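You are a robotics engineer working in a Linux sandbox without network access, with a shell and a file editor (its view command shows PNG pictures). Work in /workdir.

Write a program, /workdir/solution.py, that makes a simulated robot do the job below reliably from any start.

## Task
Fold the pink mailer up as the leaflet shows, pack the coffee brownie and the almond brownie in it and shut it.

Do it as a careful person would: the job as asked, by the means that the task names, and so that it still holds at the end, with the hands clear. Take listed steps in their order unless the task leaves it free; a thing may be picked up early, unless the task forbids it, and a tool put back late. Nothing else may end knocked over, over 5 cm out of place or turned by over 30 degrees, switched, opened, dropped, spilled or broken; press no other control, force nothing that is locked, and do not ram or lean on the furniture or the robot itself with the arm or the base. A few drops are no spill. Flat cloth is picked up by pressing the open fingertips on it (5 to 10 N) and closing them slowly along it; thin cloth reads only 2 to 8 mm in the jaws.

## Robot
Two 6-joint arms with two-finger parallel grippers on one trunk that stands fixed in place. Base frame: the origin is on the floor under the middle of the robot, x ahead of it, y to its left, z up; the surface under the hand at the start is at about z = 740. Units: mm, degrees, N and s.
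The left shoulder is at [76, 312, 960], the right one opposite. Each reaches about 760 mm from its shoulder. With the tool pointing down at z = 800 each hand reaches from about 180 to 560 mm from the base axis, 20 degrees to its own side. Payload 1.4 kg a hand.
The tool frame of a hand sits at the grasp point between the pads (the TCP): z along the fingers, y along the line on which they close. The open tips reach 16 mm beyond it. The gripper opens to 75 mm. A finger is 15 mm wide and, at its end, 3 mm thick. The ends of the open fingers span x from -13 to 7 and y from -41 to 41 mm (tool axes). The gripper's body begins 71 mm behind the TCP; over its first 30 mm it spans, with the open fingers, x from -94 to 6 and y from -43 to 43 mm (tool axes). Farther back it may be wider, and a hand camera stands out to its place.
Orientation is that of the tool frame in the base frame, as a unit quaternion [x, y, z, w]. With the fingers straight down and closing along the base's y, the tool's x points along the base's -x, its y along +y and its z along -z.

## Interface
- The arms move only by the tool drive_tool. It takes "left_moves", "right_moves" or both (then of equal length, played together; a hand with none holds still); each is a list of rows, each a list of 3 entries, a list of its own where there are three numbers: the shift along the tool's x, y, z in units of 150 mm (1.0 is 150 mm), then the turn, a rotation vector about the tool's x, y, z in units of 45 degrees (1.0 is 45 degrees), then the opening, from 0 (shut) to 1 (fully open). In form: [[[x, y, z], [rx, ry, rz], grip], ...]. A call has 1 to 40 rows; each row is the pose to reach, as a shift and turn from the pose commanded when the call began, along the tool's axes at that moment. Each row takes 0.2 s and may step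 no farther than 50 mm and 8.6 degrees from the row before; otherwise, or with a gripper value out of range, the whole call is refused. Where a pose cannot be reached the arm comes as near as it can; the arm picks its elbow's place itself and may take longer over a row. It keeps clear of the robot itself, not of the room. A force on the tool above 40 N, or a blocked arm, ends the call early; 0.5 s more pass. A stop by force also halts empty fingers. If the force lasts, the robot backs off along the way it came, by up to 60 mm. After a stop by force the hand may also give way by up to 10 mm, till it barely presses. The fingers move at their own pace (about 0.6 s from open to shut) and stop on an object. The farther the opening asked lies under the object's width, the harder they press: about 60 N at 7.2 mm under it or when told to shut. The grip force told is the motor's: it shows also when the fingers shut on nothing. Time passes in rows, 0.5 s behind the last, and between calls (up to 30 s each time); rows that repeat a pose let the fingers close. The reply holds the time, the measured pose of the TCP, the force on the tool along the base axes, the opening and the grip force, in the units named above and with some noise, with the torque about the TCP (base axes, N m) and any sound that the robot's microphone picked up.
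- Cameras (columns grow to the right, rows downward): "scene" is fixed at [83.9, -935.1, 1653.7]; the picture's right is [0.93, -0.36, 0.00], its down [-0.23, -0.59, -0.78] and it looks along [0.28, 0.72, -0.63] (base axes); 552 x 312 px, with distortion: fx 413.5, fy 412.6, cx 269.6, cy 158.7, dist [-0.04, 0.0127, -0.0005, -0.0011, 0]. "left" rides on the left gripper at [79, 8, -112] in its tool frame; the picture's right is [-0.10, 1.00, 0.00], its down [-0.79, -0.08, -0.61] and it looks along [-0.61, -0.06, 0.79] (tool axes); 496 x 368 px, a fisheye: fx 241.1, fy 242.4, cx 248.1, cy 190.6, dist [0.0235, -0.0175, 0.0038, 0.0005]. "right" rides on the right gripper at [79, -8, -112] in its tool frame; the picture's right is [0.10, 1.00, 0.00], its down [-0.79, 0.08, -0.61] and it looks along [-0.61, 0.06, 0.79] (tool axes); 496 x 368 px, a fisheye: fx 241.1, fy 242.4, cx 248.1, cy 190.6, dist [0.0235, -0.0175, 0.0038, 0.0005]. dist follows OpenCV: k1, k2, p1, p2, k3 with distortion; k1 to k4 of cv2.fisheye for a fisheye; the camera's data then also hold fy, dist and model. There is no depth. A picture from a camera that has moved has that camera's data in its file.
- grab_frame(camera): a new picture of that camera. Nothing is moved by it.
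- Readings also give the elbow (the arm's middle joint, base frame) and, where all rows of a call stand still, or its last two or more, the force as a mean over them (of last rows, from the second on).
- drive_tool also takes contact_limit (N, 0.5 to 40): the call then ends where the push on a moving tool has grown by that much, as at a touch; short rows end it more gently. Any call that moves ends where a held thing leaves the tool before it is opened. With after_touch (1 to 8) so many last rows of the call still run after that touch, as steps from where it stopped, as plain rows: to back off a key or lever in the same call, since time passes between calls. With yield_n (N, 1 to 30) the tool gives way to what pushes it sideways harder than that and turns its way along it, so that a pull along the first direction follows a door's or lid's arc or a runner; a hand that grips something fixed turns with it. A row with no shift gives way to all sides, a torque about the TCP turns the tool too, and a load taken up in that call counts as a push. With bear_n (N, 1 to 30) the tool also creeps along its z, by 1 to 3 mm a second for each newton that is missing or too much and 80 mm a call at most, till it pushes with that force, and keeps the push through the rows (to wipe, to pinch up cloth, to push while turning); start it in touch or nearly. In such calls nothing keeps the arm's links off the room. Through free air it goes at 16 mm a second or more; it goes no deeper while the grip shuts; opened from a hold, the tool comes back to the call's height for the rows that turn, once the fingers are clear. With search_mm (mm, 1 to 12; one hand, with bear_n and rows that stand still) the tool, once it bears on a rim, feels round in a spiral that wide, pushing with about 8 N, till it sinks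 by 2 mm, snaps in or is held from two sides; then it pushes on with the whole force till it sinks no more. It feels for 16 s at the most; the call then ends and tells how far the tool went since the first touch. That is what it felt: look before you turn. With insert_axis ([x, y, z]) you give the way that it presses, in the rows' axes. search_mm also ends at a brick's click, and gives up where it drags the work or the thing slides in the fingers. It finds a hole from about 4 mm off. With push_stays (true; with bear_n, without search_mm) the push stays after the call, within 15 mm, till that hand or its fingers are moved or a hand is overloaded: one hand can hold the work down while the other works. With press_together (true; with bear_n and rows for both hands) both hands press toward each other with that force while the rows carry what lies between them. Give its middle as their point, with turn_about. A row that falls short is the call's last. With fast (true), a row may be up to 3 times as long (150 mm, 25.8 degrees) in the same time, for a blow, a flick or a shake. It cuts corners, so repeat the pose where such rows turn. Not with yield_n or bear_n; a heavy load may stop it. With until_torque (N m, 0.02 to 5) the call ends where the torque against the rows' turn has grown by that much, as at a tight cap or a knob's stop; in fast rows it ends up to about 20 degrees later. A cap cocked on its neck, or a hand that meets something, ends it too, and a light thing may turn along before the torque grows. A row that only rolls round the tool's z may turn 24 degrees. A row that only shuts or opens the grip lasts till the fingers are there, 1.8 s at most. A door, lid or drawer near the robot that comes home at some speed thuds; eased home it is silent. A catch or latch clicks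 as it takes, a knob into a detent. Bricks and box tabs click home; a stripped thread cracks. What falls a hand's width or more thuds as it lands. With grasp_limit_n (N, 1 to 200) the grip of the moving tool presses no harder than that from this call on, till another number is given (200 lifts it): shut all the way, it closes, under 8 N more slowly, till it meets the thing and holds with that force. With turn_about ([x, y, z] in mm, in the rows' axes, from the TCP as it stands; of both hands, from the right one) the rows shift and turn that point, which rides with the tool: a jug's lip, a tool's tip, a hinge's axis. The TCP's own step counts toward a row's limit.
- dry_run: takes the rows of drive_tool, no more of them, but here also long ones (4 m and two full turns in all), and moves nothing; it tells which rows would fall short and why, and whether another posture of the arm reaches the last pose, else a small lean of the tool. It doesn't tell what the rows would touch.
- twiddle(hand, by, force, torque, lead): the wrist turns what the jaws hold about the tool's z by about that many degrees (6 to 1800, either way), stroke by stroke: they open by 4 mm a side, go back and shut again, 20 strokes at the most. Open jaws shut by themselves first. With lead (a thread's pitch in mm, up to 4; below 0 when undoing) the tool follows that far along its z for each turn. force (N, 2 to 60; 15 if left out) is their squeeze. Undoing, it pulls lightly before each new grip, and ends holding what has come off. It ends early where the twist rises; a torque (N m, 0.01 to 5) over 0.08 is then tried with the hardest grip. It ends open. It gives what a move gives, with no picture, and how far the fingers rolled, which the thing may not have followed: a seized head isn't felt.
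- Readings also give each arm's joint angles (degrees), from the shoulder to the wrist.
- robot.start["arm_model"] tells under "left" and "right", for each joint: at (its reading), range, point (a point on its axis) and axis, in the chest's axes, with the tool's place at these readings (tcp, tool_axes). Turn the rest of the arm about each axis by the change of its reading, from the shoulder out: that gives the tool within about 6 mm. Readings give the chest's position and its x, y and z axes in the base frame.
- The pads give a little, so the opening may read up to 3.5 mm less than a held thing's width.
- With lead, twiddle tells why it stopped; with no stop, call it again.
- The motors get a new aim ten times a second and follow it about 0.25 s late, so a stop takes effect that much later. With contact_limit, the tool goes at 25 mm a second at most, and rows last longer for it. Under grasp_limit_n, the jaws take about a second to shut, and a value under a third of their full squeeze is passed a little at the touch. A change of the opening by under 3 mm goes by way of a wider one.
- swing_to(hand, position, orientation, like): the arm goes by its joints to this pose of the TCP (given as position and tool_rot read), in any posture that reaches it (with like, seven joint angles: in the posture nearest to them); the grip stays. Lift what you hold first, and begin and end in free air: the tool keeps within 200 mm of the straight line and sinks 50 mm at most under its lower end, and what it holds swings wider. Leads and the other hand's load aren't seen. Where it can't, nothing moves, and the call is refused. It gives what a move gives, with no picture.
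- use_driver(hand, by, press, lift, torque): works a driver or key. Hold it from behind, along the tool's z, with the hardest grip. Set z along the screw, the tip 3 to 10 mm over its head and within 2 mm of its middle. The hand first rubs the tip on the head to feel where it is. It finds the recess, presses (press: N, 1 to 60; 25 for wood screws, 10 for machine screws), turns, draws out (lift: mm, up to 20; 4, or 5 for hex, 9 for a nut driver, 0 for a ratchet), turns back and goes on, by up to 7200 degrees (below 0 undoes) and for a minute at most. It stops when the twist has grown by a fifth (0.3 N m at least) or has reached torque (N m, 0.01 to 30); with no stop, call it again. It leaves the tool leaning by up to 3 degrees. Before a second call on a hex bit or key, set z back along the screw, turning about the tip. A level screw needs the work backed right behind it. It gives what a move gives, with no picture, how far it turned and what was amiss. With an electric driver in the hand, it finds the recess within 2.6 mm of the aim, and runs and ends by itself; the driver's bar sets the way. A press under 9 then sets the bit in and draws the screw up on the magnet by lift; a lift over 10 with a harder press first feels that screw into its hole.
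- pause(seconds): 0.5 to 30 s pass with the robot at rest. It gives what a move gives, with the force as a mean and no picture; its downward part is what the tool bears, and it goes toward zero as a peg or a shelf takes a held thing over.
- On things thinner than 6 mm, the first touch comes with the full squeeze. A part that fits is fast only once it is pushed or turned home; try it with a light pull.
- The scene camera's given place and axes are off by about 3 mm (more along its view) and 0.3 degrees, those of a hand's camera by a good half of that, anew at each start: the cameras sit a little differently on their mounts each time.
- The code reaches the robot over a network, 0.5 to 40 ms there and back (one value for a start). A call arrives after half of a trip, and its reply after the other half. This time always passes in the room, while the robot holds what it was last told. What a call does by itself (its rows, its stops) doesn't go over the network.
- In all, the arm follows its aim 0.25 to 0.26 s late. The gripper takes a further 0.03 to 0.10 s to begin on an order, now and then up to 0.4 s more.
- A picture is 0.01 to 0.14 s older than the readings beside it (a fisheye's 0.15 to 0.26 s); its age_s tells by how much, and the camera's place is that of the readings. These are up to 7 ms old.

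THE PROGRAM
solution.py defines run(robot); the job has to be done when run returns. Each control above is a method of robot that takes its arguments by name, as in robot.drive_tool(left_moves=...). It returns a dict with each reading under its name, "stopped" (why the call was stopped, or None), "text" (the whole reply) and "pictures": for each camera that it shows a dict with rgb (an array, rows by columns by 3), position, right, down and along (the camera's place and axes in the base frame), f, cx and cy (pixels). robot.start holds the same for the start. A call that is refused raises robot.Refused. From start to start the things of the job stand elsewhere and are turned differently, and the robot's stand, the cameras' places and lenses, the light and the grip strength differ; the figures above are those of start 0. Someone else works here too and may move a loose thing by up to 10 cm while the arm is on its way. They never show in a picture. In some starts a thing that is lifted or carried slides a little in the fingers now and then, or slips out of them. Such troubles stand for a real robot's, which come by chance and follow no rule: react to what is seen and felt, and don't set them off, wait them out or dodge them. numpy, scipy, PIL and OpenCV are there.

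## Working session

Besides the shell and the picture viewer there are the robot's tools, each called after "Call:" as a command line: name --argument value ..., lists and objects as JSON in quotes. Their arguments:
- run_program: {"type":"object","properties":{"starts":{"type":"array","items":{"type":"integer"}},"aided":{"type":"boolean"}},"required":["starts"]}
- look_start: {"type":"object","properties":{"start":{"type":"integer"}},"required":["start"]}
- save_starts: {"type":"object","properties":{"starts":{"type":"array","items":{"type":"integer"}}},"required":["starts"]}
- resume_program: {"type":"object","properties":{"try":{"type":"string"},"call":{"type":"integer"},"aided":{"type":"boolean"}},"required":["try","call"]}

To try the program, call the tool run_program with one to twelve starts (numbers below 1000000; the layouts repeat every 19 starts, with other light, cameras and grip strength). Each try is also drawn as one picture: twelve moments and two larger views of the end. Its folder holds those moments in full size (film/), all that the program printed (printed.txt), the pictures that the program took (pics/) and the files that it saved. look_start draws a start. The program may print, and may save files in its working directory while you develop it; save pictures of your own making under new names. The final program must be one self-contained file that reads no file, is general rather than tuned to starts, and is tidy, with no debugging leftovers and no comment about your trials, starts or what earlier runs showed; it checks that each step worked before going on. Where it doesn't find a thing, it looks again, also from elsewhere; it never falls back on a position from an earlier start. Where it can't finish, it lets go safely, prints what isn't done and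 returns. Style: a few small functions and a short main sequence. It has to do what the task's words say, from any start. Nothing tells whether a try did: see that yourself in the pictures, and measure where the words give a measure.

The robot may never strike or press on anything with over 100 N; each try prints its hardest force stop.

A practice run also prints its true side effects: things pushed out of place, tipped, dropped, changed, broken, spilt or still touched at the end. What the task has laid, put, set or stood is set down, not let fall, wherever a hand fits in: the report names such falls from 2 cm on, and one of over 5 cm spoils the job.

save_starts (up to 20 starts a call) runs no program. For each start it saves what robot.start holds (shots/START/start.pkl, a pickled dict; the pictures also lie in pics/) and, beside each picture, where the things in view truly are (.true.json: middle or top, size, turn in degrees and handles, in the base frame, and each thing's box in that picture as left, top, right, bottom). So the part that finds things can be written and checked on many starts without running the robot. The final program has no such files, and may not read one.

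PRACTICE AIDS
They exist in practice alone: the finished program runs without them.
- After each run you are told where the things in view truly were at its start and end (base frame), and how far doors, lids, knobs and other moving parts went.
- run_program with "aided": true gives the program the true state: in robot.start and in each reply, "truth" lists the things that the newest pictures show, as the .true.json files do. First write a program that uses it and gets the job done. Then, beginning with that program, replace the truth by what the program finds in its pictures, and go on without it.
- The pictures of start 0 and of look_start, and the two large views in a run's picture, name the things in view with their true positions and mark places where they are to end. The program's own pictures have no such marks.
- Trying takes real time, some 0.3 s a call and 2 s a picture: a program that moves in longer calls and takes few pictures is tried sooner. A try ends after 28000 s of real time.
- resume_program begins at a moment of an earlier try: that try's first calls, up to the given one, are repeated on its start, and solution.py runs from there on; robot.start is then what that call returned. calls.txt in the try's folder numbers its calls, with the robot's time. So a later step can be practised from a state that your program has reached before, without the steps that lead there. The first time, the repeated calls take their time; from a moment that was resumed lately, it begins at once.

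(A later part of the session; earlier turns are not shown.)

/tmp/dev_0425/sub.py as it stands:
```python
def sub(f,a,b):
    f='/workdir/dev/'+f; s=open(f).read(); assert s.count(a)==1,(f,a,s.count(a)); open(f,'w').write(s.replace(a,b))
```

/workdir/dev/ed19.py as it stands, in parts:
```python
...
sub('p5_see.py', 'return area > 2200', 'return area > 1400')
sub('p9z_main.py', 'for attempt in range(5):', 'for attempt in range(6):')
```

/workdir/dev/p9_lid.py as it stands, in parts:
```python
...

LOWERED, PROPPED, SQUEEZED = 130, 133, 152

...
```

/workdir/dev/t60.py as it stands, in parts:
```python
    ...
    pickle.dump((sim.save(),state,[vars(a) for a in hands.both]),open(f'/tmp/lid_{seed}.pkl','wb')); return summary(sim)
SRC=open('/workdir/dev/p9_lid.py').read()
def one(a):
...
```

```bash
cd /workdir/dev; for f in p*.py; do diff ../old/dev_0425/$f $f; done; cat p2_arm.py
```

```text
33c33
<         self.command, self.point = None, TIP
---
>         self.command, self.stopped, self.point = None, False, TIP
237,239c237,240
<         arm.command = arm.reading
<         self.heed(self.robot.swing_to(hand=arm.name, position=arm.command[:3, 3].tolist(),
<                                       orientation=Rotation.from_matrix(arm.command[:3, :3]).as_quat().tolist()))
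---
>         arm.command, arm.stopped = arm.reading, False
>         with suppress(self.robot.Refused):
>             self.heed(self.robot.swing_to(hand=arm.name, position=arm.command[:3, 3].tolist(),
>                                           orientation=Rotation.from_matrix(arm.command[:3, :3]).as_quat().tolist()))
259a261,262
>         for arm in self.both:
>             arm.stopped |= bool(stopped)
289c292
<         """Runs free moves and corrects their ends by the readings."""
---
>         """Runs free moves and corrects their ends by the readings; after a stop the commanded pose is known only roughly."""
290a294,295
>             for arm in [path.arm for path in paths if path.arm.stopped]:
>                 self.anchor(arm)
48c48
< def prop_lid(hands, arm):
---
> def prop_lid(hands, arm, place):
50c50
<     prop = leaning([86, -40, 62], 43, 0, 180)
---
>     prop = leaning([*place, 62], 43, 0, 180)
80c80
< def fold_tuck(hands, arm):
---
> def fold_tuck(hands, arm, prop):
83c83
<     prop_lid(hands, other)
---
>     prop_lid(hands, other, prop)
139a140,141
>     raised = {**hands.angles, "lid": 40}
>     hands.box, hands.angles = fit_mailer(survey(hands, hands.both), hands.box, raised, locked=hands.locked | {"tuck"})[:2]
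143,144c145,152
<     hands.place(hands.path(arm).jaws(0).swing(leaning([60, -15, 200], 12)).to(leaning([10, -15, 150], 12)), within=3)
<     hands.play(hands.path(arm).to(leaning([10, -35, 66], 12), push=-Z * 7, pace=6).wait(3))
---
>     """Presses near the lid's front edge, harder by degrees. Tells whether it is down level with the walls."""
>     level = leaning([10, -42, HEIGHT], 12)
>     hands.place(hands.path(arm).jaws(0).swing(pose([50, 10, 130]) @ level).to(pose(Z * 45) @ level, pace=20), within=2.5)
>     for force in (6, 12, 18):
>         hands.play(hands.path(arm).to(level, pace=6).to(push=[0, (force - 6) / 4, -force]).wait(2))
>         report(hands, f'lid pressed {force}', 'scene')
>         if down := arm.lag[2] > -5:
>             break
145a154
>     return down
116c116
< def close_lid(hands, arm):
---
> def close_lid(hands, arm, prop):
118,119d117
<     if slant_of(hands) > 158 and hands.angles["tuck"] > 75:
<         return press_lid(hands, arm)
122d119
<         locate(hands, {"lid": 36, "tuck": 50})
130c127
<     fold_tuck(hands, arm)
---
>     fold_tuck(hands, arm, prop)
134a132,135
> def is_tucked(hands, slant):
>     return slant_of(hands) > slant and hands.angles["tuck"] > 70
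> 
> 
138c139,140
<     for _ in range(4):
---
>     for prop in ((83, -35), (79, -30), (81, -40)) * 2:
>         down = False
140c142,145
<             close_lid(hands, hands.right)
---
>             if is_tucked(hands, 158):
>                 down = press_lid(hands, hands.right)
>             else:
>                 close_lid(hands, hands.right, prop)
145c150
<         if slant_of(hands) > 170 and hands.angles["tuck"] > 70:
---
>         if down and is_tucked(hands, 170):
# ---------------------------------------------------------------- arms

SHOULDER, UPPER, FORE, CRANK, WRIST = 20.0, 264.0, 252.25, 13.772, 73.8
WRIST_IN_TOOL = np.array([-44.0, 0.0, -166.55])
TIP = np.array([0.0, 0.0, 16.0])
LOW = np.array([-148, -88, 2, -88, 2, -118]) + 3.0
HIGH = np.array([173, 118, 175, 88, 178, 118]) - 3.0
FRICTION = np.array([0.25, 0.95, 0.75, 0.55, 0.55, 0.55])
STIFFNESS = np.array([80, 80, 80, 10, 10, 10]) * 1000 * np.pi / 180
ERROR_SPREAD = np.r_[[2.5] * 6, 15, 15, 5, 0.7, 0.7, 0.7, 1.2, 1.2, 1.2, 0.2, 0.2, 0.2, 0.3, 0.3, 0.3, [0.15] * 6]
FLIP = np.diag([-1.0, 1.0, -1.0])
ROBOT = pose([0, 0, 741.5], turn(Z * -90))


def loads(q):
    """The shares of their greatest weight that the three pitch joints bear."""
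    hand = 1.7 * sin(q[1] + q[2] + q[3])
    fore = hand + 5.2 * sin(q[1] + q[2] - CRANK)
    return np.array([(fore + 8.5 * sin(q[1])) / 12, fore / 6, hand / 1.7])


class Arm:
    """One arm: its kinematics, the errors of its readings and what it was last told."""

    def __init__(self, start, name):
        self.name, self.side = name, 1 if name == "right" else -1
        chest = pose(start["chest position"], Rotation.from_matrix(np.array(start["chest axes"]).T).as_matrix())
        self.base = chest @ pose([60, -300 * self.side, 0])
        self.mirror = np.diag([1.0, self.side, 1.0, 1.0])
        self.error = np.zeros(len(ERROR_SPREAD))
        self.sights = []
        self.lead, self.drag, self.push, self.grip = np.zeros(6), np.zeros((2, 6)), np.zeros(3), 1.0
        self.command, self.stopped, self.point = None, False, TIP
        self.read(start)
        self.q, self.mount = self.angles, inv(self.reading) @ Camera(start["pictures"][name]).pose

    def read(self, reply):
        self.reading = pose(reply[self.name + "_position"], Rotation.from_quat(reply[self.name + "_tool_rot"]).as_matrix())
        self.angles = self.inverse(self.reading)
        self.gap = reply[self.name + "_finger_gap"]
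        self.force = np.array(reply[self.name + "_contact_force"])

    def rest(self):
        self.command, self.q, self.lead, self.push = self.reading, self.angles, np.zeros(6), np.zeros(3)

    def forward(self, q):
        pitch, fore = q[1] + q[2] + q[3] - 180, q[1] + q[2] - CRANK
        out = SHOULDER + UPPER * sin(q[1]) + FORE * sin(fore) - WRIST * sin(pitch)
        up = UPPER * cos(q[1]) + FORE * cos(fore) - WRIST * cos(pitch)
        R = turn(Z * q[0]) @ turn(Y * pitch) @ turn(X * (90 - q[4])) @ turn(Z * -q[5]) @ FLIP
        T = pose(np.array([out * cos(q[0]), out * sin(q[0]), up]) - R @ WRIST_IN_TOOL, R)
        return self.base @ self.mirror @ T @ self.mirror

    def inverse(self, T):
        """The joint angles for a pose as it is read; they may lie beyond the limits."""
        T = self.mirror @ inv(self.base) @ T @ self.mirror
        wrist = apply(T, WRIST_IN_TOOL)
        swing = heading(wrist)
        M = turn(Z * -swing) @ T[:3, :3] @ FLIP
        pitch, lean = np.degrees([np.arctan2(M[0, 2], M[2, 2]), np.arcsin(np.clip(-M[1, 2], -1, 1))])
        out = np.hypot(*wrist[:2]) - SHOULDER + WRIST * sin(pitch)
        up = wrist[2] + WRIST * cos(pitch)
        bend = np.degrees(np.arccos(np.clip((out ** 2 + up ** 2 - UPPER ** 2 - FORE ** 2) / (2 * UPPER * FORE), -1, 1)))
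        raised = heading([up, out]) - heading([UPPER + FORE * cos(bend), FORE * sin(bend)])
        elbow = bend + CRANK
        return np.array([swing, raised, elbow, pitch + 180 - raised - elbow, 90 - lean, -heading([M[1, 1], M[1, 0]])])

    def slack(self, q, lead, error):
        return error[:6] + np.r_[0, error[18:21] * loads(q), 0, 0] + error[21:27] * lead

    def truly(self, q, lead=None, error=None):
        """Where the tool really is when the joints read q."""
        error = self.error if error is None else error
        slack = self.slack(q, self.lead if lead is None else lead, error)
        return self.base @ nudge(error[6:12]) @ inv(self.base) @ self.forward(q + slack)

    def joints_for(self, T):
        """The readings at which the tool really is at this pose."""
        q = self.inverse(self.base @ inv(nudge(self.error[6:12])) @ inv(self.base) @ T)
        return q - self.slack(q, self.lead, self.error)

    def room(self, T):
        """By how many degrees the joints stay within their limits at this pose."""
        q = self.joints_for(T)
        return min((q - LOW).min(), (HIGH - q).min(), q[2] - CRANK - 8)

    @property
    def aim(self):
        return self.truly(self.q)

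    @property
    def place(self):
        return self.truly(self.angles)

    @property
    def lag(self):
        return apply(self.aim, self.point) - apply(self.place, self.point)

    def felt(self):
        """The force with which the tool pushes, by how far it has stayed behind its aim."""
        J = slopes(lambda q: apply(self.forward(q), self.point), self.q)[1]
        return self.push + np.linalg.solve(J @ np.diag(180 / np.pi / STIFFNESS) @ J.T, self.lag)

    def camera_pose(self, q, lead, error):
        return self.truly(q, lead, error) @ self.mount @ nudge(error[12:18])

    def calibrate(self, seen, spread):
        """Fits the errors of the readings to the camera poses that were seen, if this new one agrees with the others."""
        def misfit(x):
            rows = [weight @ apart(np.eye(4), inv(T) @ self.camera_pose(q, lead, x)) for q, lead, T, weight in sights]
            return np.concatenate(rows + [x / ERROR_SPREAD])

        sights, error = self.sights + [(self.angles, self.lead, seen, np.linalg.cholesky(np.linalg.inv(spread)).T)], self.error
        for _ in range(3):
            value, J = slopes(misfit, error)
            error = error - np.linalg.lstsq(J, value, rcond=None)[0]
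        note(self.name[0], round((misfit(error) ** 2).sum()))
        if (misfit(error) ** 2).sum() < 30 + 20 * len(sights):
            self.sights, self.error = sights, error

    def row(self, q, grip, push, point):
        """The next commanded pose: it leads the joints by their friction and by the force that is asked."""
        self.lead = np.clip(self.lead + (q - self.q) / 0.15, -1, 1)
        self.q, self.grip, self.push, self.point = q, grip, push, point
        told = q + self.lead * FRICTION * np.r_[1, 0.6 + 0.7 * loads(q)[0], 1, 1, 1, 1]
        told = told + (self.drag[0] * (1 - self.lead) + self.drag[1] * (1 + self.lead)) / 2
        if push.any():
            told = told + slopes(lambda a: apply(self.forward(a), point), q)[1].T @ push * 180 / np.pi / STIFFNESS
        return self.forward(np.clip(told, LOW - 2, HIGH + 2))

    def learn(self, moved):
        """Takes what is left of a free move as friction, and leads each joint towards its aim again."""
        short = self.q - self.angles
        for j in np.flatnonzero((moved * self.lead > 0.1) | (short * self.lead > 0.1)):
            if abs(self.lead[j]) > 0.9:
                way = int(self.lead[j] > 0)
                self.drag[way, j] = np.clip(self.drag[way, j] + 0.8 * short[j], -1, 1)
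        self.lead = np.where(abs(short) > 0.2, np.sign(short), self.lead)


def spot(p, lean=(0, 0), camera=-90):
    """A fingertip's pose: its place, how far the hand leans towards x and y, and the heading of the camera's side."""
    along = -np.r_[np.tan(np.radians(lean)), 1]
    return pose(p, facing(along, [cos(camera), sin(camera), 0]))


class Path:
    """The rows of one arm, from where it was last sent.

    They are given as poses of a point of the tool in a frame whose x points to the arm's own side.
    """

    def __init__(self, arm, frame=ROBOT, tip=TIP):
        self.arm, self.rows, self.q, self.grip = arm, [], arm.q, arm.grip
        self.frame, self.tool = frame @ np.diag([arm.side, 1, 1, 1]), pose(-np.asarray(tip, float)) @ arm.mirror
        self.T, self.push = self.local(arm.aim), arm.push @ self.frame[:3, :3]

    def local(self, T):
        return inv(self.frame) @ T @ inv(self.tool)

    def joints(self, T):
        return self.arm.joints_for(self.frame @ T @ self.tool)

    def room(self, T):
        return self.arm.room(self.frame @ T @ self.tool)

    def add(self, q):
        self.q = np.clip(q, LOW, HIGH)
        self.rows.append((self.q, self.grip, self.frame[:3, :3] @ self.push, inv(self.tool)[:3, 3]))

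    def to(self, goal=None, pace=30.0, push=None, rows=1):
        """A straight move, at so many mm a row, while the force at the point changes to the one given."""
        start, first = self.T, self.push
        goal = start if goal is None else goal
        push = first if push is None else np.asarray(push, float)
        d = apart(start, goal)
        n = int(np.ceil(max(rows, np.linalg.norm(d[:3]) / pace, np.linalg.norm(d[3:]) / min(6, pace / 2.5),
                            np.linalg.norm(push - first) / 3) - 1e-6))
        for i in range(1, n + 1):
            self.push = first + (push - first) * i / n
            self.add(self.joints(between(start, goal, i / n)))
        self.T = goal
        return self

    def by(self, shift, **how):
        return self.to(pose(shift) @ self.T, **how)

    def swing(self, goal):
        """A move by the joints, which never sinks under its lower end."""
        first, last = self.q, np.clip(self.joints(goal), LOW, HIGH)
        trail = [self.arm.truly(first + (last - first) * s) for s in np.linspace(0, 1, 9)]
        steps = np.array([apart(a, b) for a, b in zip(trail, trail[1:])]).reshape(8, 2, 3)
        n = int(8 * (np.linalg.norm(steps, axis=2) / [34, 6]).max()) + 1
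        for i in range(1, n + 1):
            T = self.local(self.arm.truly(first + (last - first) * i / n))
            T[2, 3] = max(T[2, 3], min(self.T[2, 3], goal[2, 3]))
            self.add(self.joints(T))
        self.T = goal
        return self

    def jaws(self, gap, rows=0):
        self.grip = float(np.clip(gap / 75, 0, 1))
        return self.wait(rows)

    def wait(self, rows):
        for _ in range(rows):
            self.add(self.q)
        return self


class Hands:
    """Both arms, the calls that move them, and what is known of the things on the table."""

    def __init__(self, robot):
        self.robot, self.heard = robot, ""
        self.both = self.left, self.right = Arm(robot.start, "left"), Arm(robot.start, "right")
        self.box, self.angles, self.locked = None, dict.fromkeys(PANELS, 0), set()
        self.brownies, self.far, self.station = {}, None, None

    def path(self, arm, tip=TIP):
        return Path(arm, self.box, tip)

    def other(self, arm):
        return self.left if arm is self.right else self.right

    def nearest(self, p):
        return self.right if p[1] < 0 else self.left

    def heed(self, reply):
        self.reply = reply
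        self.heard += " ".join(re.findall("heard: (.*)", reply["text"]))
        for arm in self.both:
            arm.read(reply)

    def anchor(self, arm):
        """Sends an arm to where it is, so that its commanded pose is known again."""
        arm.command, arm.stopped = arm.reading, False
        with suppress(self.robot.Refused):
            self.heed(self.robot.swing_to(hand=arm.name, position=arm.command[:3, 3].tolist(),
                                          orientation=Rotation.from_matrix(arm.command[:3, :3]).as_quat().tolist()))

    def send(self, rows, **options):
        """Drives through the first of these poses in one call; gives the ones that are left."""
        arms, steps = list(rows[0]), []
        for arm in arms:
            if arm.command is None:
                self.anchor(arm)
        last = {arm: arm.command for arm in arms}
        for row in rows:
            n = int((np.linalg.norm([apart(last[arm], row[arm][0]).reshape(2, 3) for arm in arms], axis=2) / [47, 7]).max()) + 1
            steps += [{arm: (between(last[arm], row[arm][0], k / n), row[arm][1]) for arm in arms} for k in range(1, n + 1)]
            last = {arm: row[arm][0] for arm in arms}
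        moves, count = {arm.name + "_moves": [] for arm in arms}, 0
        while count < min(40, len(steps)) and all(not m or np.linalg.norm(m[-1][1]) < 2.3 for m in moves.values()):
            for arm, (T, grip) in steps[count].items():
                D = inv(arm.command) @ T
                moves[arm.name + "_moves"].append([(D[:3, 3] / 150).tolist(), (turn_of(D[:3, :3]) / 45).tolist(), grip])
            count += 1
        self.heed(self.robot.drive_tool(**moves, **options))
        stopped = self.reply["stopped"] or ""
        for arm in self.both:
            arm.stopped |= bool(stopped)
        unheld = re.search(r"row (\d+).*left the tool", stopped)
        if unheld:
            idle = {arm: (arm.command, arm.grip) for arm in self.both if arm.command is not None}
            for arm in self.both:
                arm.command = arm.reading
            return [{**idle, **row} for row in steps[min(int(unheld[1]), len(steps) - 1):]]
        if stopped:
            for arm in self.both:
                arm.rest()
            raise Bumped(stopped)
        short = re.findall(r"out of reach.*?row (\d+).*?short by ([\d.]+) mm", self.reply["text"])
        for arm in arms:
            arm.command = None if "out of reach" in self.reply["text"] else steps[count - 1][arm][0]
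        if any(float(distance) > 40 for _, distance in short):
            for arm in arms:
                arm.q = arm.angles
            raise Bumped("a pose is out of reach")
        return steps[min([count] + [int(row) for row, _ in short]):]

    def play(self, *paths, **options):
        """Runs the paths side by side."""
        count = max(len(path.rows) for path in paths)
        for path in paths:
            path.wait(count - len(path.rows))
        rows = [{path.arm: (path.arm.row(*path.rows[i]), path.rows[i][1]) for path in paths} for i in range(count)]
        while rows:
            rows = self.send(rows, **options)

    def place(self, *paths, within=1.5):
        """Runs free moves and corrects their ends by the readings; after a stop the commanded pose is known only roughly."""
        for _ in range(4):
            for arm in [path.arm for path in paths if path.arm.stopped]:
                self.anchor(arm)
            before = [path.arm.angles for path in paths]
            self.play(*[path.wait(2) for path in paths])
            off = [path.arm for path in paths if np.linalg.norm(apart(path.arm.place, path.arm.aim)[:3]) > within]
            for path, angles in zip(paths, before):
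                lead = path.arm.lead
                path.arm.learn(path.arm.angles - angles)
                if path.arm not in off:
                    path.arm.lead = lead
            if not off:
                break
            paths = [Path(arm) for arm in off]

    def settle(self):
        """Waits till both hands stand still, as pictures are older than the readings."""
        for _ in range(5):
            before = [arm.reading for arm in self.both]
            self.heed(self.robot.pause(seconds=0.5))
            if max(np.linalg.norm(apart(T, arm.reading) * [1, 1, 1, 4, 4, 4]) for T, arm in zip(before, self.both)) < 2:
                break

    def look(self, arm=None):
        """A picture from an arm's camera, with the pose at which it really is; else from the scene camera."""
        name = arm.name if arm else "scene"
        if arm:
            self.settle()
        camera = Camera(self.robot.grab_frame(camera=name)["pictures"][name])
        if arm:
            arm.angles = arm.inverse(camera.pose @ inv(arm.mount))
            camera.pose = arm.camera_pose(arm.angles, arm.lead, arm.error)
        return camera
```

```bash
cd /workdir/dev; python3 - <<'E'
from sub import sub
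sub('p9z_main.py','for prop in ((83, -35), (79, -30), (81, -40)) * 2:','for prop in ((86, -42), (81, -44), (83, -40)) * 2:')
sub('p9_lid.py','LOWERED, PROPPED, SQUEEZED = 130, 133, 152','LOWERED, PROPPED, SQUEEZED = 131, 134, 152')
E
python3 chain.py 0 1; python3 final.py; ls -d /workdir/*/ | tail -20; ls -d /workdir/*/057* 2>/dev/null | head -20
```

```text
0 F698 t744
   begin_back t67 limit=-7@push_back:14.15/21
   raise_back t31 limit=0@push_back:25.27/28
1 F770 t785
   raise_sides t129 limit=0@square_walls:12.35/36
1688 lines
/workdir/dev/
/workdir/old/
/workdir/pics/
/workdir/runs/
/workdir/shots/
/workdir/sim/
/workdir/start0/
/workdir/v/
/workdir/runs/057_start69
/workdir/runs/057_start70
/workdir/runs/057_start71
/workdir/runs/057_start72
/workdir/runs/057_start78
/workdir/runs/057_start79
/workdir/runs/057_start80
/workdir/runs/057_start81
/workdir/runs/057_start82
/workdir/runs/057_start83
/workdir/runs/057_start84
/workdir/runs/057_start86
```

```bash
cd /workdir/runs; for s in 69 72 80 82 86; do echo == $s; awk '/gripped/{f=1} f' 057_start$s/printed.txt | cut -c1-260 | head -48; done | head -150
```

```text
== 69
== 72
== 80
== 82
== 86
```

```bash
cd /workdir/dev; grep -n "def locate" -A45 p6z_look.py | head -120; grep -n "def fit_mailer" -A60 p5_see.py | head -90
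```

```text
74:def locate(hands, expected=None):
75-    """Looks at the mailer from both sides and measures its pose and its angles, above all those that should have changed."""
76-    angles, unsure = {**hands.angles, **(expected or {})}, [name for name, angle in (expected or {}).items() if angle > 0]
77-    for least in (0.93, 0.9, 0.85):
78-        frame, cameras = over_mailer(hands), survey(hands, hands.both)
79-        found = [fit_mailer(cameras, hands.box, angles, unsure, hands.locked)]
80-        if found[0][2] < least:
81-            bent = [name for name in LARGE if angles[name] > 10]
82-            found += [fit_mailer(cameras, hands.box @ pose([u, v, 0], turn(Z * yaw)), angles, bent, hands.locked)
83-                      for u, v in ((0, 0), (70, 0), (-35, 60), (-35, -60)) for yaw in (-40, 0, 40)]
84-        hands.box, hands.angles, fit, _ = max(found, key=lambda result: result[3])
85-        if fit > least and np.linalg.norm(apart(frame, over_mailer(hands))[:2]) < 60:
86-            return
87-        angles, unsure = hands.angles, [name for name in LARGE if fit < least]
88-    raise NotDone("the mailer was lost from sight")
89-
90-
91-def glance(hands, arm):
92-    """Measures the mailer's pose anew with one hand's camera, and by the side wall that is in the other hand's jaws."""
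93-    box, _, fit, _ = fit_mailer(survey(hands, [arm]), hands.box, hands.angles, locked=hands.locked)
94-    box = box if fit > 0.9 else hands.box
95-    held = apply(inv(box) @ hands.other(arm).place, TIP)
96-    hands.box = box @ pose(X * (held[0] + 95.3 * arm.side))
97-
98-
99-def reaching(arm, p):
100-    """A fingertip on a point of the base frame: the hand leans outward, away from the trunk, and far off towards its shoulder."""
101-    home = (arm.base[:2, 3] - p[:2])[::-1] * [-arm.side, 1]
102-    far = np.interp(np.linalg.norm(home), (420, 710), (0, 1))
103-    lean = unit(home) * 52 * far + [18 * (1 - far), np.clip((300 - p[0]) / 4, 0, 20)]
104-    return spot(apply(inv(ROBOT), p) * [arm.side, 1, 1], lean, 0)
105-
106-
107-def slide(hands, trails, force):
108-    """Presses a fingertip on the first point of each arm's trail and draws what is under it along, pulling harder while it lags."""
109-    def ends(step):
110-        return [step(Path(arm), reaching(arm, trail[0])) for arm, trail in trails.items()]
111-
112-    hands.place(*ends(lambda path, T: path.jaws(0).swing(pose([20, 0, 90]) @ T).to(pose(Z * 25) @ T).to(pose(Z * 8) @ T, pace=9)), within=3)
113-    hands.play(*ends(lambda path, T: path.to(T, pace=1.5).to(push=-Z * force).wait(1)))
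114-    count, more = len(next(iter(trails.values()))), dict.fromkeys(trails, 0)
115-    for first in range(1, count + 12, 4):
116-        paths = [Path(arm) for arm in trails]
117-        for path in paths:
118-            for i in np.unique(np.minimum(range(first, first + 4), count - 1)):
119-                before, T = (reaching(path.arm, p) for p in trails[path.arm][i - 1:i + 1])
117:def fit_mailer(cameras, box, angles, unsure=(), locked=()):
118-    """The mailer's pose and angles whose silhouettes cover the most pink; the share of pink in them, and its area.
119-
120-    Angles that are neither flat nor locked are refined; those that are unsure are tried over their whole range.
121-    """
122-    names = [name for name in PANELS if (angles[name] or name in unsure) and name not in locked]
123-    first = np.array([*box[:2, 3], heading(box[:, 0]), *[angles[name] for name in names]], float)
124-    moves = dict(zip(["x", "y", "yaw", *names], np.diag([1, 1, 0.5] + [1.5] * len(names))))
125-    if "back" in moves and "lid" in moves:
126-        moves["slant"] = moves["back"] - moves["lid"]
127-
128-    def masks(x):
129-        borders = shape(lying(*x[:3]), {**angles, **dict(zip(names, x[3:]))})
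130-        return [silhouette(camera, borders, apply(lying(*x[:3]), CONTENTS * ("front" in locked))) for camera in cameras]
131-
132-    def rate(x):
133-        covered = sum(cv2.mean(camera.card, mask)[0] * cv2.countNonZero(mask) for camera, mask in zip(cameras, masks(x)))
134-        return covered - 3 * np.abs(x - first)[3:].sum() - 1000 * np.maximum(-8 - x[3:], 0).sum()
135-
136-    x = first
137-    for _ in range(2):
138-        x = climb(rate, x, list(moves.values())[:3], (16, 4))
139-        for name in [name for name in names if name in unsure]:
140-            x = max([x] + [x + moves[name] / 1.5 * (angle - x[3 + names.index(name)]) for angle in range(0, 121, 6)], key=rate)
141-    x = climb(rate, x, moves.values(), (4, 2, 1, 0.5))
142-    inside = np.concatenate([camera.card[mask > 0] for camera, mask in zip(cameras, masks(x))])
143-    return lying(*x[:3]), {**angles, **dict(zip(names, x[3:]))}, inside.sum() / max(abs(inside).sum(), 2000), inside.sum()
144-
145-
146-def find_edges(camera, points, outward, reach):
147-    """Where the pink ends, near these points of the camera's frame: pixels, and which were found."""
148-    px = camera.pixels(points)
149-    normal = camera.pixels(points + outward) - px
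150-    normal /= np.linalg.norm(normal, axis=1)[:, None] + 1e-9
151-    d = np.arange(-reach - 3, reach + 3.01, 0.5)
152-    line = px[:, None] + d[None, :, None] * normal[:, None]
153-    pink, lit = sample(camera.pink, line), sample(camera.lit, line)
154-    fall = (pink[:, 4:-8] - pink[:, 8:-4]) * (np.minimum(lit[:, :-12], lit[:, 12:]) > 0.5)
155-    k, i = fall[:, 1:-1].argmax(1) + 1, np.arange(len(px))
156-    a, b, c = fall[i, k - 1], fall[i, k], fall[i, k + 1]
157-    shift = d[6:-6][k] + 0.25 * np.clip((a - c) / (a - 2 * b + c - 1e-9), -2, 2)
158-    return px + shift[:, None] * normal, b > 0.12
159-
160-
161-def fit_blank(camera, seen):
162-    """The flat blank's pose in the camera's frame and its covariance; None where too few edges agree."""
163-    def covered(x):
164-        spots = apply(nudge(x) @ seen, OUTLINE - 8 * OUTWARD)
165-        return sample(camera.card, camera.pixels(spots)[:, None]).sum() - 0.1 * (x[3:] ** 2).sum()
166-
167-    seen = nudge(climb(covered, np.zeros(6), np.diag([3, 3, 0, 1, 1, 1]), (4, 2, 1))) @ seen
168-    along = np.cross(Z, OUTWARD)
169-    for reach in (20, 14, 8, 4, 3):
170-        points = apply(seen, OUTLINE)
171-        tangent = camera.pixels(points + along @ seen[:3, :3].T) - camera.pixels(points)
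172-        target, found = find_edges(camera, points, OUTWARD @ seen[:3, :3].T, reach)
173-        normal = (tangent[:, ::-1] * [1, -1] / (np.linalg.norm(tangent, axis=1)[:, None] + 1e-9))[found]
174-        for _ in range(5):
175-            miss, J = slopes(lambda x: ((camera.pixels(apply(nudge(x) @ seen, OUTLINE[found])) - target[found]) * normal).sum(1), np.zeros(6))
176-            weight = 1 / (1 + (miss / (0.3 + reach / 8)) ** 2)
177-            firm = (J.T * weight) @ J + np.diag([1, 1, 1, 10, 10, 10]) * (0.3 if reach > 10 else 1e-3)
```

```bash
cd /workdir/runs; ls 057_start69 | head; tail -c 1500 057_start69/printed.txt; for s in 69 72 80 82 86; do echo == $s; f=$(ls 057_start$s/*.txt 057_start$s/*.log 2>/dev/null); grep -l gripped $f; done
```

```text
calls.txt
ck_begin_back.pkl
ck_calibrate.pkl
ck_clear_table.pkl
ck_pack_both.pkl
ck_raise_back.pkl
ck_raise_front.pkl
ck_raise_sides.pkl
ck_shut_lid.pkl
ck_turn_ears.pkl
NotDone('the lid is not shut with its tuck inside')
== 69
057_start69/log.txt
== 72
057_start72/log.txt
== 80
057_start80/log.txt
== 82
057_start82/log.txt
== 86
057_start86/log.txt
```

```bash
cd /workdir/runs; for s in 69 72 80 82 86; do echo == $s; awk '/gripped/{f=1} f' 057_start$s/log.txt | cut -c1-250 | head -30; done | head -170
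```

```text
== 69
#89 gripped:  | r tip(23,-283,8) off(0,-1,-1) F(0,0,0) g40
#90 lifted:  | r tip(23,-282,26) off(1,0,2) F(0,0,0) g40
#92 down:  | r tip(93,-314,8) off(-1,1,0) F(0,0,-2) g40
#96 almond true None got [ 382. -444.    0.] mark 0.39
#99 coffee true None got [324.  414.  135.5] mark 0.65
#102 coffee true None got [323.  412.  135.5] mark 0.6
#104 gripped:  | l tip(-94,521,7) off(-1,-2,-2) F(0,0,1) g40
#105 lifted:  | l tip(-91,522,26) off(2,-1,2) F(0,1,0) g40
#107 down:  | l tip(-38,563,7) off(-1,-1,-1) F(0,0,-2) g40
#111 coffee true None got [382. 442.   0.] mark 0.67
#117 fit 0.98 at (338,-119,-9) 
== checkpoint begin_back call 117 t=247.4
#121 slid 1/33:  | l tip(-69,114,3) off(-1,2,0) F(1,4,-9) g0 | r tip(53,-79,4) off(1,-1,1) F(-4,2,-10) g0
#122 slid 5/33:  | l tip(-62,139,3) off(-1,2,0) F(1,3,-9) g0 | r tip(30,-68,4) off(-1,0,1) F(-3,2,-10) g0
#123 slid 9/33:  | l tip(-54,161,3) off(0,1,0) F(2,3,-9) g0 | r tip(10,-56,4) off(0,0,1) F(-3,3,-10) g0
#124 slid 13/33:  | l tip(-48,180,4) off(0,1,1) F(2,3,-9) g0 | r tip(-10,-41,4) off(2,2,1) F(-3,3,-9) g0
#125 slid 17/33:  | l tip(-39,199,4) off(1,2,1) F(2,2,-9) g0 | r tip(-31,-24,4) off(4,3,1) F(-3,3,-9) g0
#126 slid 21/33:  | l tip(-36,213,3) off(-1,-1,0) F(0,3,-9) g0 | r tip(-47,-11,4) off(12,-1,1) F(-6,3,-9) g0
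#127 slid 25/33:  | l tip(-35,228,4) off(1,1,1) F(1,2,-9) g0 | r tip(-76,13,4) off(14,4,1) F(-7,4,-10) g0
#128 slid 29/33:  | l tip(-29,241,5) off(1,3,1) F(2,1,-10) g0 | r tip(-109,39,4) off(6,9,1) F(-6,3,-9) g0
#134 fit 0.98 at (296,5,-54) 
#134 stroke [-51.2 144.  -62. ] did [-41.1 124.  -44.8] gain 1.12: 
#137 slid 1/5:  | l tip(-87,67,4) off(-8,-5,1) F(5,-2,-12) g0 | r tip(98,-66,3) off(-1,-4,1) F(1,-3,-10) g0
#138 slid 5/5: 
#139 slid 9/5:  | l tip(-86,67,5) off(-7,-5,2) F(7,-1,-12) g0
#140 slid 13/5: 
#146 fit 0.98 at (302,0,-54) 
#146 stroke [10.3 -5.6 -1.3] did [ 5.3 -5.5 -0.3] gain 1.50: 
#152 closed:  | r tip(117,58,2) off(-1,0,0) F(0,0,-9) g60
#153 squeezed:  | r tip(118,58,0) off(0,0,-2) F(0,0,-17) g58
== 72
#93 gripped:  | r tip(359,-18,12) off(0,1,3) F(0,0,-1) g40
#94 lifted:  | r tip(357,-21,21) off(-2,-2,-2) F(0,0,2) g40
#96 down:  | r tip(388,-241,13) off(-2,0,4) F(1,0,-5) g40
#100 almond true None got [ 385.  -445.     1.5] mark 0.39
#103 coffee true None got [362.  339.   74.5] mark 0.52
#106 coffee true None got [361.  340.   74.5] mark 0.57
#110 gripped:  | l tip(-268,193,8) off(-1,1,-1) F(0,0,1) g40
#111 lifted:  | l tip(-265,198,25) off(1,6,1) F(0,-1,1) g40
#115 down:  | l tip(-340,269,8) off(-2,-4,0) F(0,0,-2) g40
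#119 coffee true None got [379. 444.   0.] mark 0.51
#125 fit 0.99 at (358,12,-54) 
== checkpoint begin_back call 125 t=256.0
#131 slid 1/19:  | l tip(-105,31,4) off(-9,-17,1) F(3,7,-12) g0 | r tip(111,-33,2) off(0,2,0) F(0,-4,-8) g0
#132 slid 5/19:  | l tip(-73,77,4) off(4,4,1) F(3,5,-8) g0 | r tip(111,-51,2) off(-1,-2,-1) F(-1,-4,-9) g0
#133 slid 9/19:  | l tip(-47,103,4) off(7,6,1) F(3,4,-8) g0 | r tip(107,-61,3) off(-1,-1,0) F(-2,-3,-9) g0
#134 slid 13/19:  | l tip(-33,110,3) off(1,0,0) F(4,3,-8) g0 | r tip(96,-73,3) off(4,2,0) F(-3,-3,-8) g0
#135 slid 17/19:  | l tip(-24,115,3) off(1,1,0) F(4,3,-9) g0 | r tip(87,-81,3) off(2,1,0) F(-4,-3,-8) g0
#141 fit 0.98 at (379,3,-86) 
#141 stroke [ 30.6 -15.5 -50.5] did [ 21.4  -8.4 -32.1] gain 1.41: 
#144 slid 1/6:  | l tip(-110,13,4) off(-5,-12,0) F(2,6,-11) g0 | r tip(117,3,3) off(3,1,0) F(3,1,-9) g0
#145 slid 5/6:  | l tip(-109,14,4) off(-3,-13,1) F(3,6,-11) g0 | r tip(117,-2,3) off(1,1,0) F(0,-4,-9) g0
#146 slid 9/6:  | l tip(-101,29,5) off(5,2,2) F(2,5,-9) g0 | r tip(118,-3,3) off(1,-2,0) F(0,-4,-9) g0
#152 fit 0.98 at (385,-2,-89) 
#152 stroke [12.6 -4.4 -7.4] did [ 6.6 -4.8 -2.7] gain 1.93: 
#158 closed:  | r tip(119,56,1) off(1,-2,-1) F(0,0,-9) g60
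#159 squeezed:  | r tip(119,56,0) off(1,-2,-2) F(0,0,-17) g58
#160 roll 58:  | r tip(119,59,-1) off(1,-5,-2) F(0,4,-15) g55
#163 opened:  | r tip(116,49,84) off(-2,5,3) F(0,0,-1) g64
#168 fit 0.98 at (386,-2,-89) B=22
#174 back top:  | l tip(-20,-33,1) off(-5,-5,0) F(1,1,-19) g52 | r tip(84,62,55) off(9,-1,3) F(-6,-2,-1) g0
== 80
#91 gripped:  | r tip(243,-105,9) off(0,0,0) F(0,0,0) g40
#92 lifted:  | r tip(243,-103,24) off(1,3,1) F(0,0,1) g40
#94 down:  | r tip(365,-173,9) off(-1,-3,1) F(0,0,-3) g40
#98 almond true None got [ 381.  -445.    -1.5] mark 0.39
#102 coffee true None got [526. 341.   3.] mark 0.66
#108 coffee true None got [525.  340.    1.5] mark 0.52
#113 gripped:  | l tip(-316,244,9) off(1,2,0) F(0,0,0) g40
#114 lifted:  | l tip(-316,243,26) off(1,1,2) F(0,0,1) g40
#116 down:  | l tip(-464,146,9) off(1,-3,1) F(0,1,-3) g40
#120 coffee true None got [380. 443.   0.] mark 0.63
#126 fit 0.98 at (412,-40,-69) 
== checkpoint begin_back call 126 t=249.0
#129 slid 1/16:  | l tip(-121,26,3) off(2,0,1) F(-2,4,-9) g0 | r tip(96,-26,1) off(2,0,0) F(-4,-3,-9) g0
#130 slid 5/16:  | l tip(-132,47,3) off(2,2,0) F(-2,3,-8) g0 | r tip(74,-42,2) off(1,-2,-1) F(-4,-2,-8) g0
#131 slid 9/16:  | l tip(-140,65,3) off(1,3,0) F(-2,3,-8) g0 | r tip(51,-56,2) off(0,-2,-1) F(-4,-2,-8) g0
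#132 slid 13/16:  | l tip(-144,76,3) off(1,3,0) F(-2,3,-8) g0 | r tip(33,-65,2) off(1,-2,-1) F(-4,-2,-8) g0
#138 fit 0.98 at (398,5,-95) 
#138 stroke [-15.5  54.7 -33.4] did [-13.3  45.5 -26. ] gain 1.12: 
#144 closed:  | r tip(118,57,1) off(0,-2,-2) F(0,0,-8) g61
#145 squeezed:  | r tip(118,57,-1) off(0,-2,-4) F(0,0,-17) g60
#146 roll 58:  | r tip(118,61,-1) off(0,-3,-2) F(0,2,-14) g55
#149 opened:  | r tip(117,49,82) off(-2,5,3) F(0,0,-1) g64
#154 fit 0.98 at (399,2,-94) B=22
#162 back top:  | l tip(-19,-29,2) off(-4,-1,1) F(1,0,-18) g52 | r tip(80,65,56) off(5,1,4) F(-4,-3,-1) g0
#164 back free:  | l tip(-10,-21,64) off(5,8,4) F(0,-1,-1) g52 | r tip(209,117,103) off(-2,1,3) F(1,-1,0) g0
#169 fit 0.98 at (398,5,-95) B=42 Lid=-5
== checkpoint raise_back call 169 t=344.2
#179 back top:  | l tip(-49,-96,0) off(3,2,-1) F(-3,-1,-11) g42 | r tip(73,23,36) off(3,4,3) F(-3,-7,-9) g0
#181 back free:  | l tip(-43,-90,72) off(9,8,11) F(0,0,-4) g42 | r tip(203,89,115) off(-3,2,3) F(2,-1,0) g0
#186 fit 0.97 at (397,2,-95) B=72 Lid=-4
== 82
#93 gripped:  | r tip(331,150,8) off(0,-1,-1) F(0,0,0) g40
#94 lifted:  | r tip(331,151,21) off(0,0,-2) F(0,0,2) g40
#96 down:  | r tip(443,-77,8) off(-3,-7,-1) F(0,2,-5) g40
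#100 almond true None got [ 383. -445.    0.] mark 0.39
#103 coffee true None got [456. 379.  23.] mark 0.54
#108 coffee true None got [456. 378.  23.] mark 0.46
#110 gripped:  | l tip(-377,-4,8) off(1,-1,-1) F(0,0,0) g40
#111 lifted:  | l tip(-378,-1,27) off(0,2,3) F(0,0,0) g40
#113 down:  | l tip(-444,-76,8) off(1,-3,-1) F(0,0,-2) g40
#117 coffee true None got [382.  444.   -1.5] mark 0.5
#123 fit 0.98 at (458,1,-90) 
== checkpoint begin_back call 123 t=251.5
#126 slid 1/12:  | l tip(-113,-34,2) off(0,-5,1) F(0,-3,-10) g0 | r tip(114,-23,3) off(0,1,1) F(0,-4,-9) g0
#127 slid 5/12:  | l tip(-113,-58,3) off(-2,-6,0) F(1,-3,-9) g0 | r tip(114,-56,3) off(1,-1,0) F(0,-4,-9) g0
#128 slid 9/12:  | l tip(-112,-72,3) off(-2,-3,0) F(1,-3,-9) g0 | r tip(115,-76,3) off(2,1,0) F(-1,-4,-9) g0
#134 fit 0.98 at (393,0,-93) 
#134 stroke [-73.   -1.4  -4.7] did [-64.7  -0.9  -3.2] gain 1.02: 
#140 closed:  | r tip(116,58,2) off(-1,0,0) F(0,0,-9) g61
#141 squeezed:  | r tip(116,58,1) off(-1,-1,-2) F(0,0,-17) g60
#142 roll 58:  | r tip(119,64,1) off(-1,-1,0) F(0,1,-13) g55
#145 opened:  | r tip(115,52,86) off(-3,8,6) F(0,-1,-1) g64
#150 fit 0.98 at (394,-2,-92) B=22
#155 back top:  | l tip(-15,-31,1) off(0,-3,-1) F(0,0,-17) g52 | r tip(83,66,57) off(7,4,6) F(-4,-3,-2) g0
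#157 back free:  | l tip(-10,-22,67) off(5,7,7) F(0,0,-2) g52 | r tip(212,119,108) off(1,3,9) F(-1,0,-1) g0
#162 fit 0.97 at (394,1,-92) B=42 Lid=-5
== checkpoint raise_back call 162 t=342.9
#170 back top:  | l tip(-53,-102,1) off(-1,-4,-1) F(1,1,-16) g42 | r tip(73,26,36) off(4,7,1) F(-2,-7,-9) g0
#172 back free:  | l tip(-44,-86,72) off(7,13,11) F(0,-1,-2) g42 | r tip(207,90,116) off(0,2,3) F(0,0,0) g0
#177 fit 0.97 at (395,0,-92) B=73 Lid=-5
== checkpoint raise_front call 177 t=380.6
== 86
#88 gripped:  | r tip(324,222,10) off(0,1,1) F(0,0,0) g40
#89 lifted:  | r tip(324,218,17) off(0,-2,-6) F(0,0,3) g40
#92 down:  | r tip(542,30,11) off(-2,-5,1) F(0,1,-4) g40
#96 almond true None got [ 381.  -444.    -1.5] mark 0.39
#99 coffee true None got [357. 379. 170.] mark 0.63
#103 coffee true None got [355. 377. 170.] mark 0.62
#105 gripped:  | l tip(-278,33,9) off(0,0,0) F(0,0,0) g40
#106 lifted:  | l tip(-278,33,24) off(0,2,1) F(0,0,1) g40
#109 down:  | l tip(-342,61,9) off(2,-4,1) F(0,0,-3) g40
#113 coffee true None got [381. 441.   0.] mark 0.6
#119 fit 0.98 at (332,99,-88) 
== checkpoint begin_back call 119 t=243.9
#122 slid 1/17:  | l tip(-86,5,3) off(-4,-2,0) F(5,1,-10) g0 | r tip(140,3,3) off(-2,2,1) F(4,0,-9) g0
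#123 slid 5/17:  | l tip(-50,17,3) off(-1,1,0) F(5,1,-8) g0 | r tip(174,10,3) off(0,2,0) F(4,0,-8) g0
#124 slid 9/17:  | l tip(-18,24,3) off(0,2,0) F(5,1,-8) g0 | r tip(205,14,3) off(0,2,0) F(4,0,-8) g0
#125 slid 13/17:  | l tip(14,25,3) off(1,0,0) F(5,0,-8) g0 | r tip(236,13,3) off(-1,1,0) F(4,-1,-8) g0
#131 fit 0.98 at (355,-6,-90) 
#131 stroke [  23.  -124.    -2.7] did [  23.3 -105.2   -1.8] gain 1.05: 
#137 closed:  | r tip(119,57,2) off(1,-1,1) F(0,0,-9) g60
#138 squeezed:  | r tip(119,56,2) off(1,-1,1) F(0,0,-18) g59
#139 roll 58:  | r tip(121,63,1) off(4,-2,0) F(0,1,-14) g55
#142 opened:  | r tip(117,50,84) off(-1,6,4) F(0,0,-1) g64
#147 fit 0.98 at (354,-6,-89) B=22
#153 back top:  | l tip(-18,-31,0) off(-3,-3,-2) F(0,0,-17) g52 | r tip(80,66,57) off(5,2,5) F(-4,-3,-1) g0
#155 back free:  | l tip(-7,-20,67) off(9,9,7) F(0,-1,-2) g52 | r tip(207,118,106) off(-3,3,7) F(1,-1,-1) g0
#160 fit 0.98 at (354,-3,-89) B=41 Lid=-2
== checkpoint raise_back call 160 t=336.4
#164 slid 1/11:  | l tip(-133,18,3) off(-4,-5,0) F(1,5,-10) g0 | r tip(125,22,4) off(0,-1,1) F(0,4,-9) g0
#165 slid 5/11:  | l tip(-133,56,3) off(-2,2,0) F(1,4,-8) g0 | r tip(123,48,4) off(-3,4,1) F(0,4,-8) g0
#166 slid 9/11:  | l tip(-132,71,3) off(-1,2,0) F(1,4,-8) g0 | r tip(122,58,4) off(-2,4,1) F(0,4,-9) g0
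```

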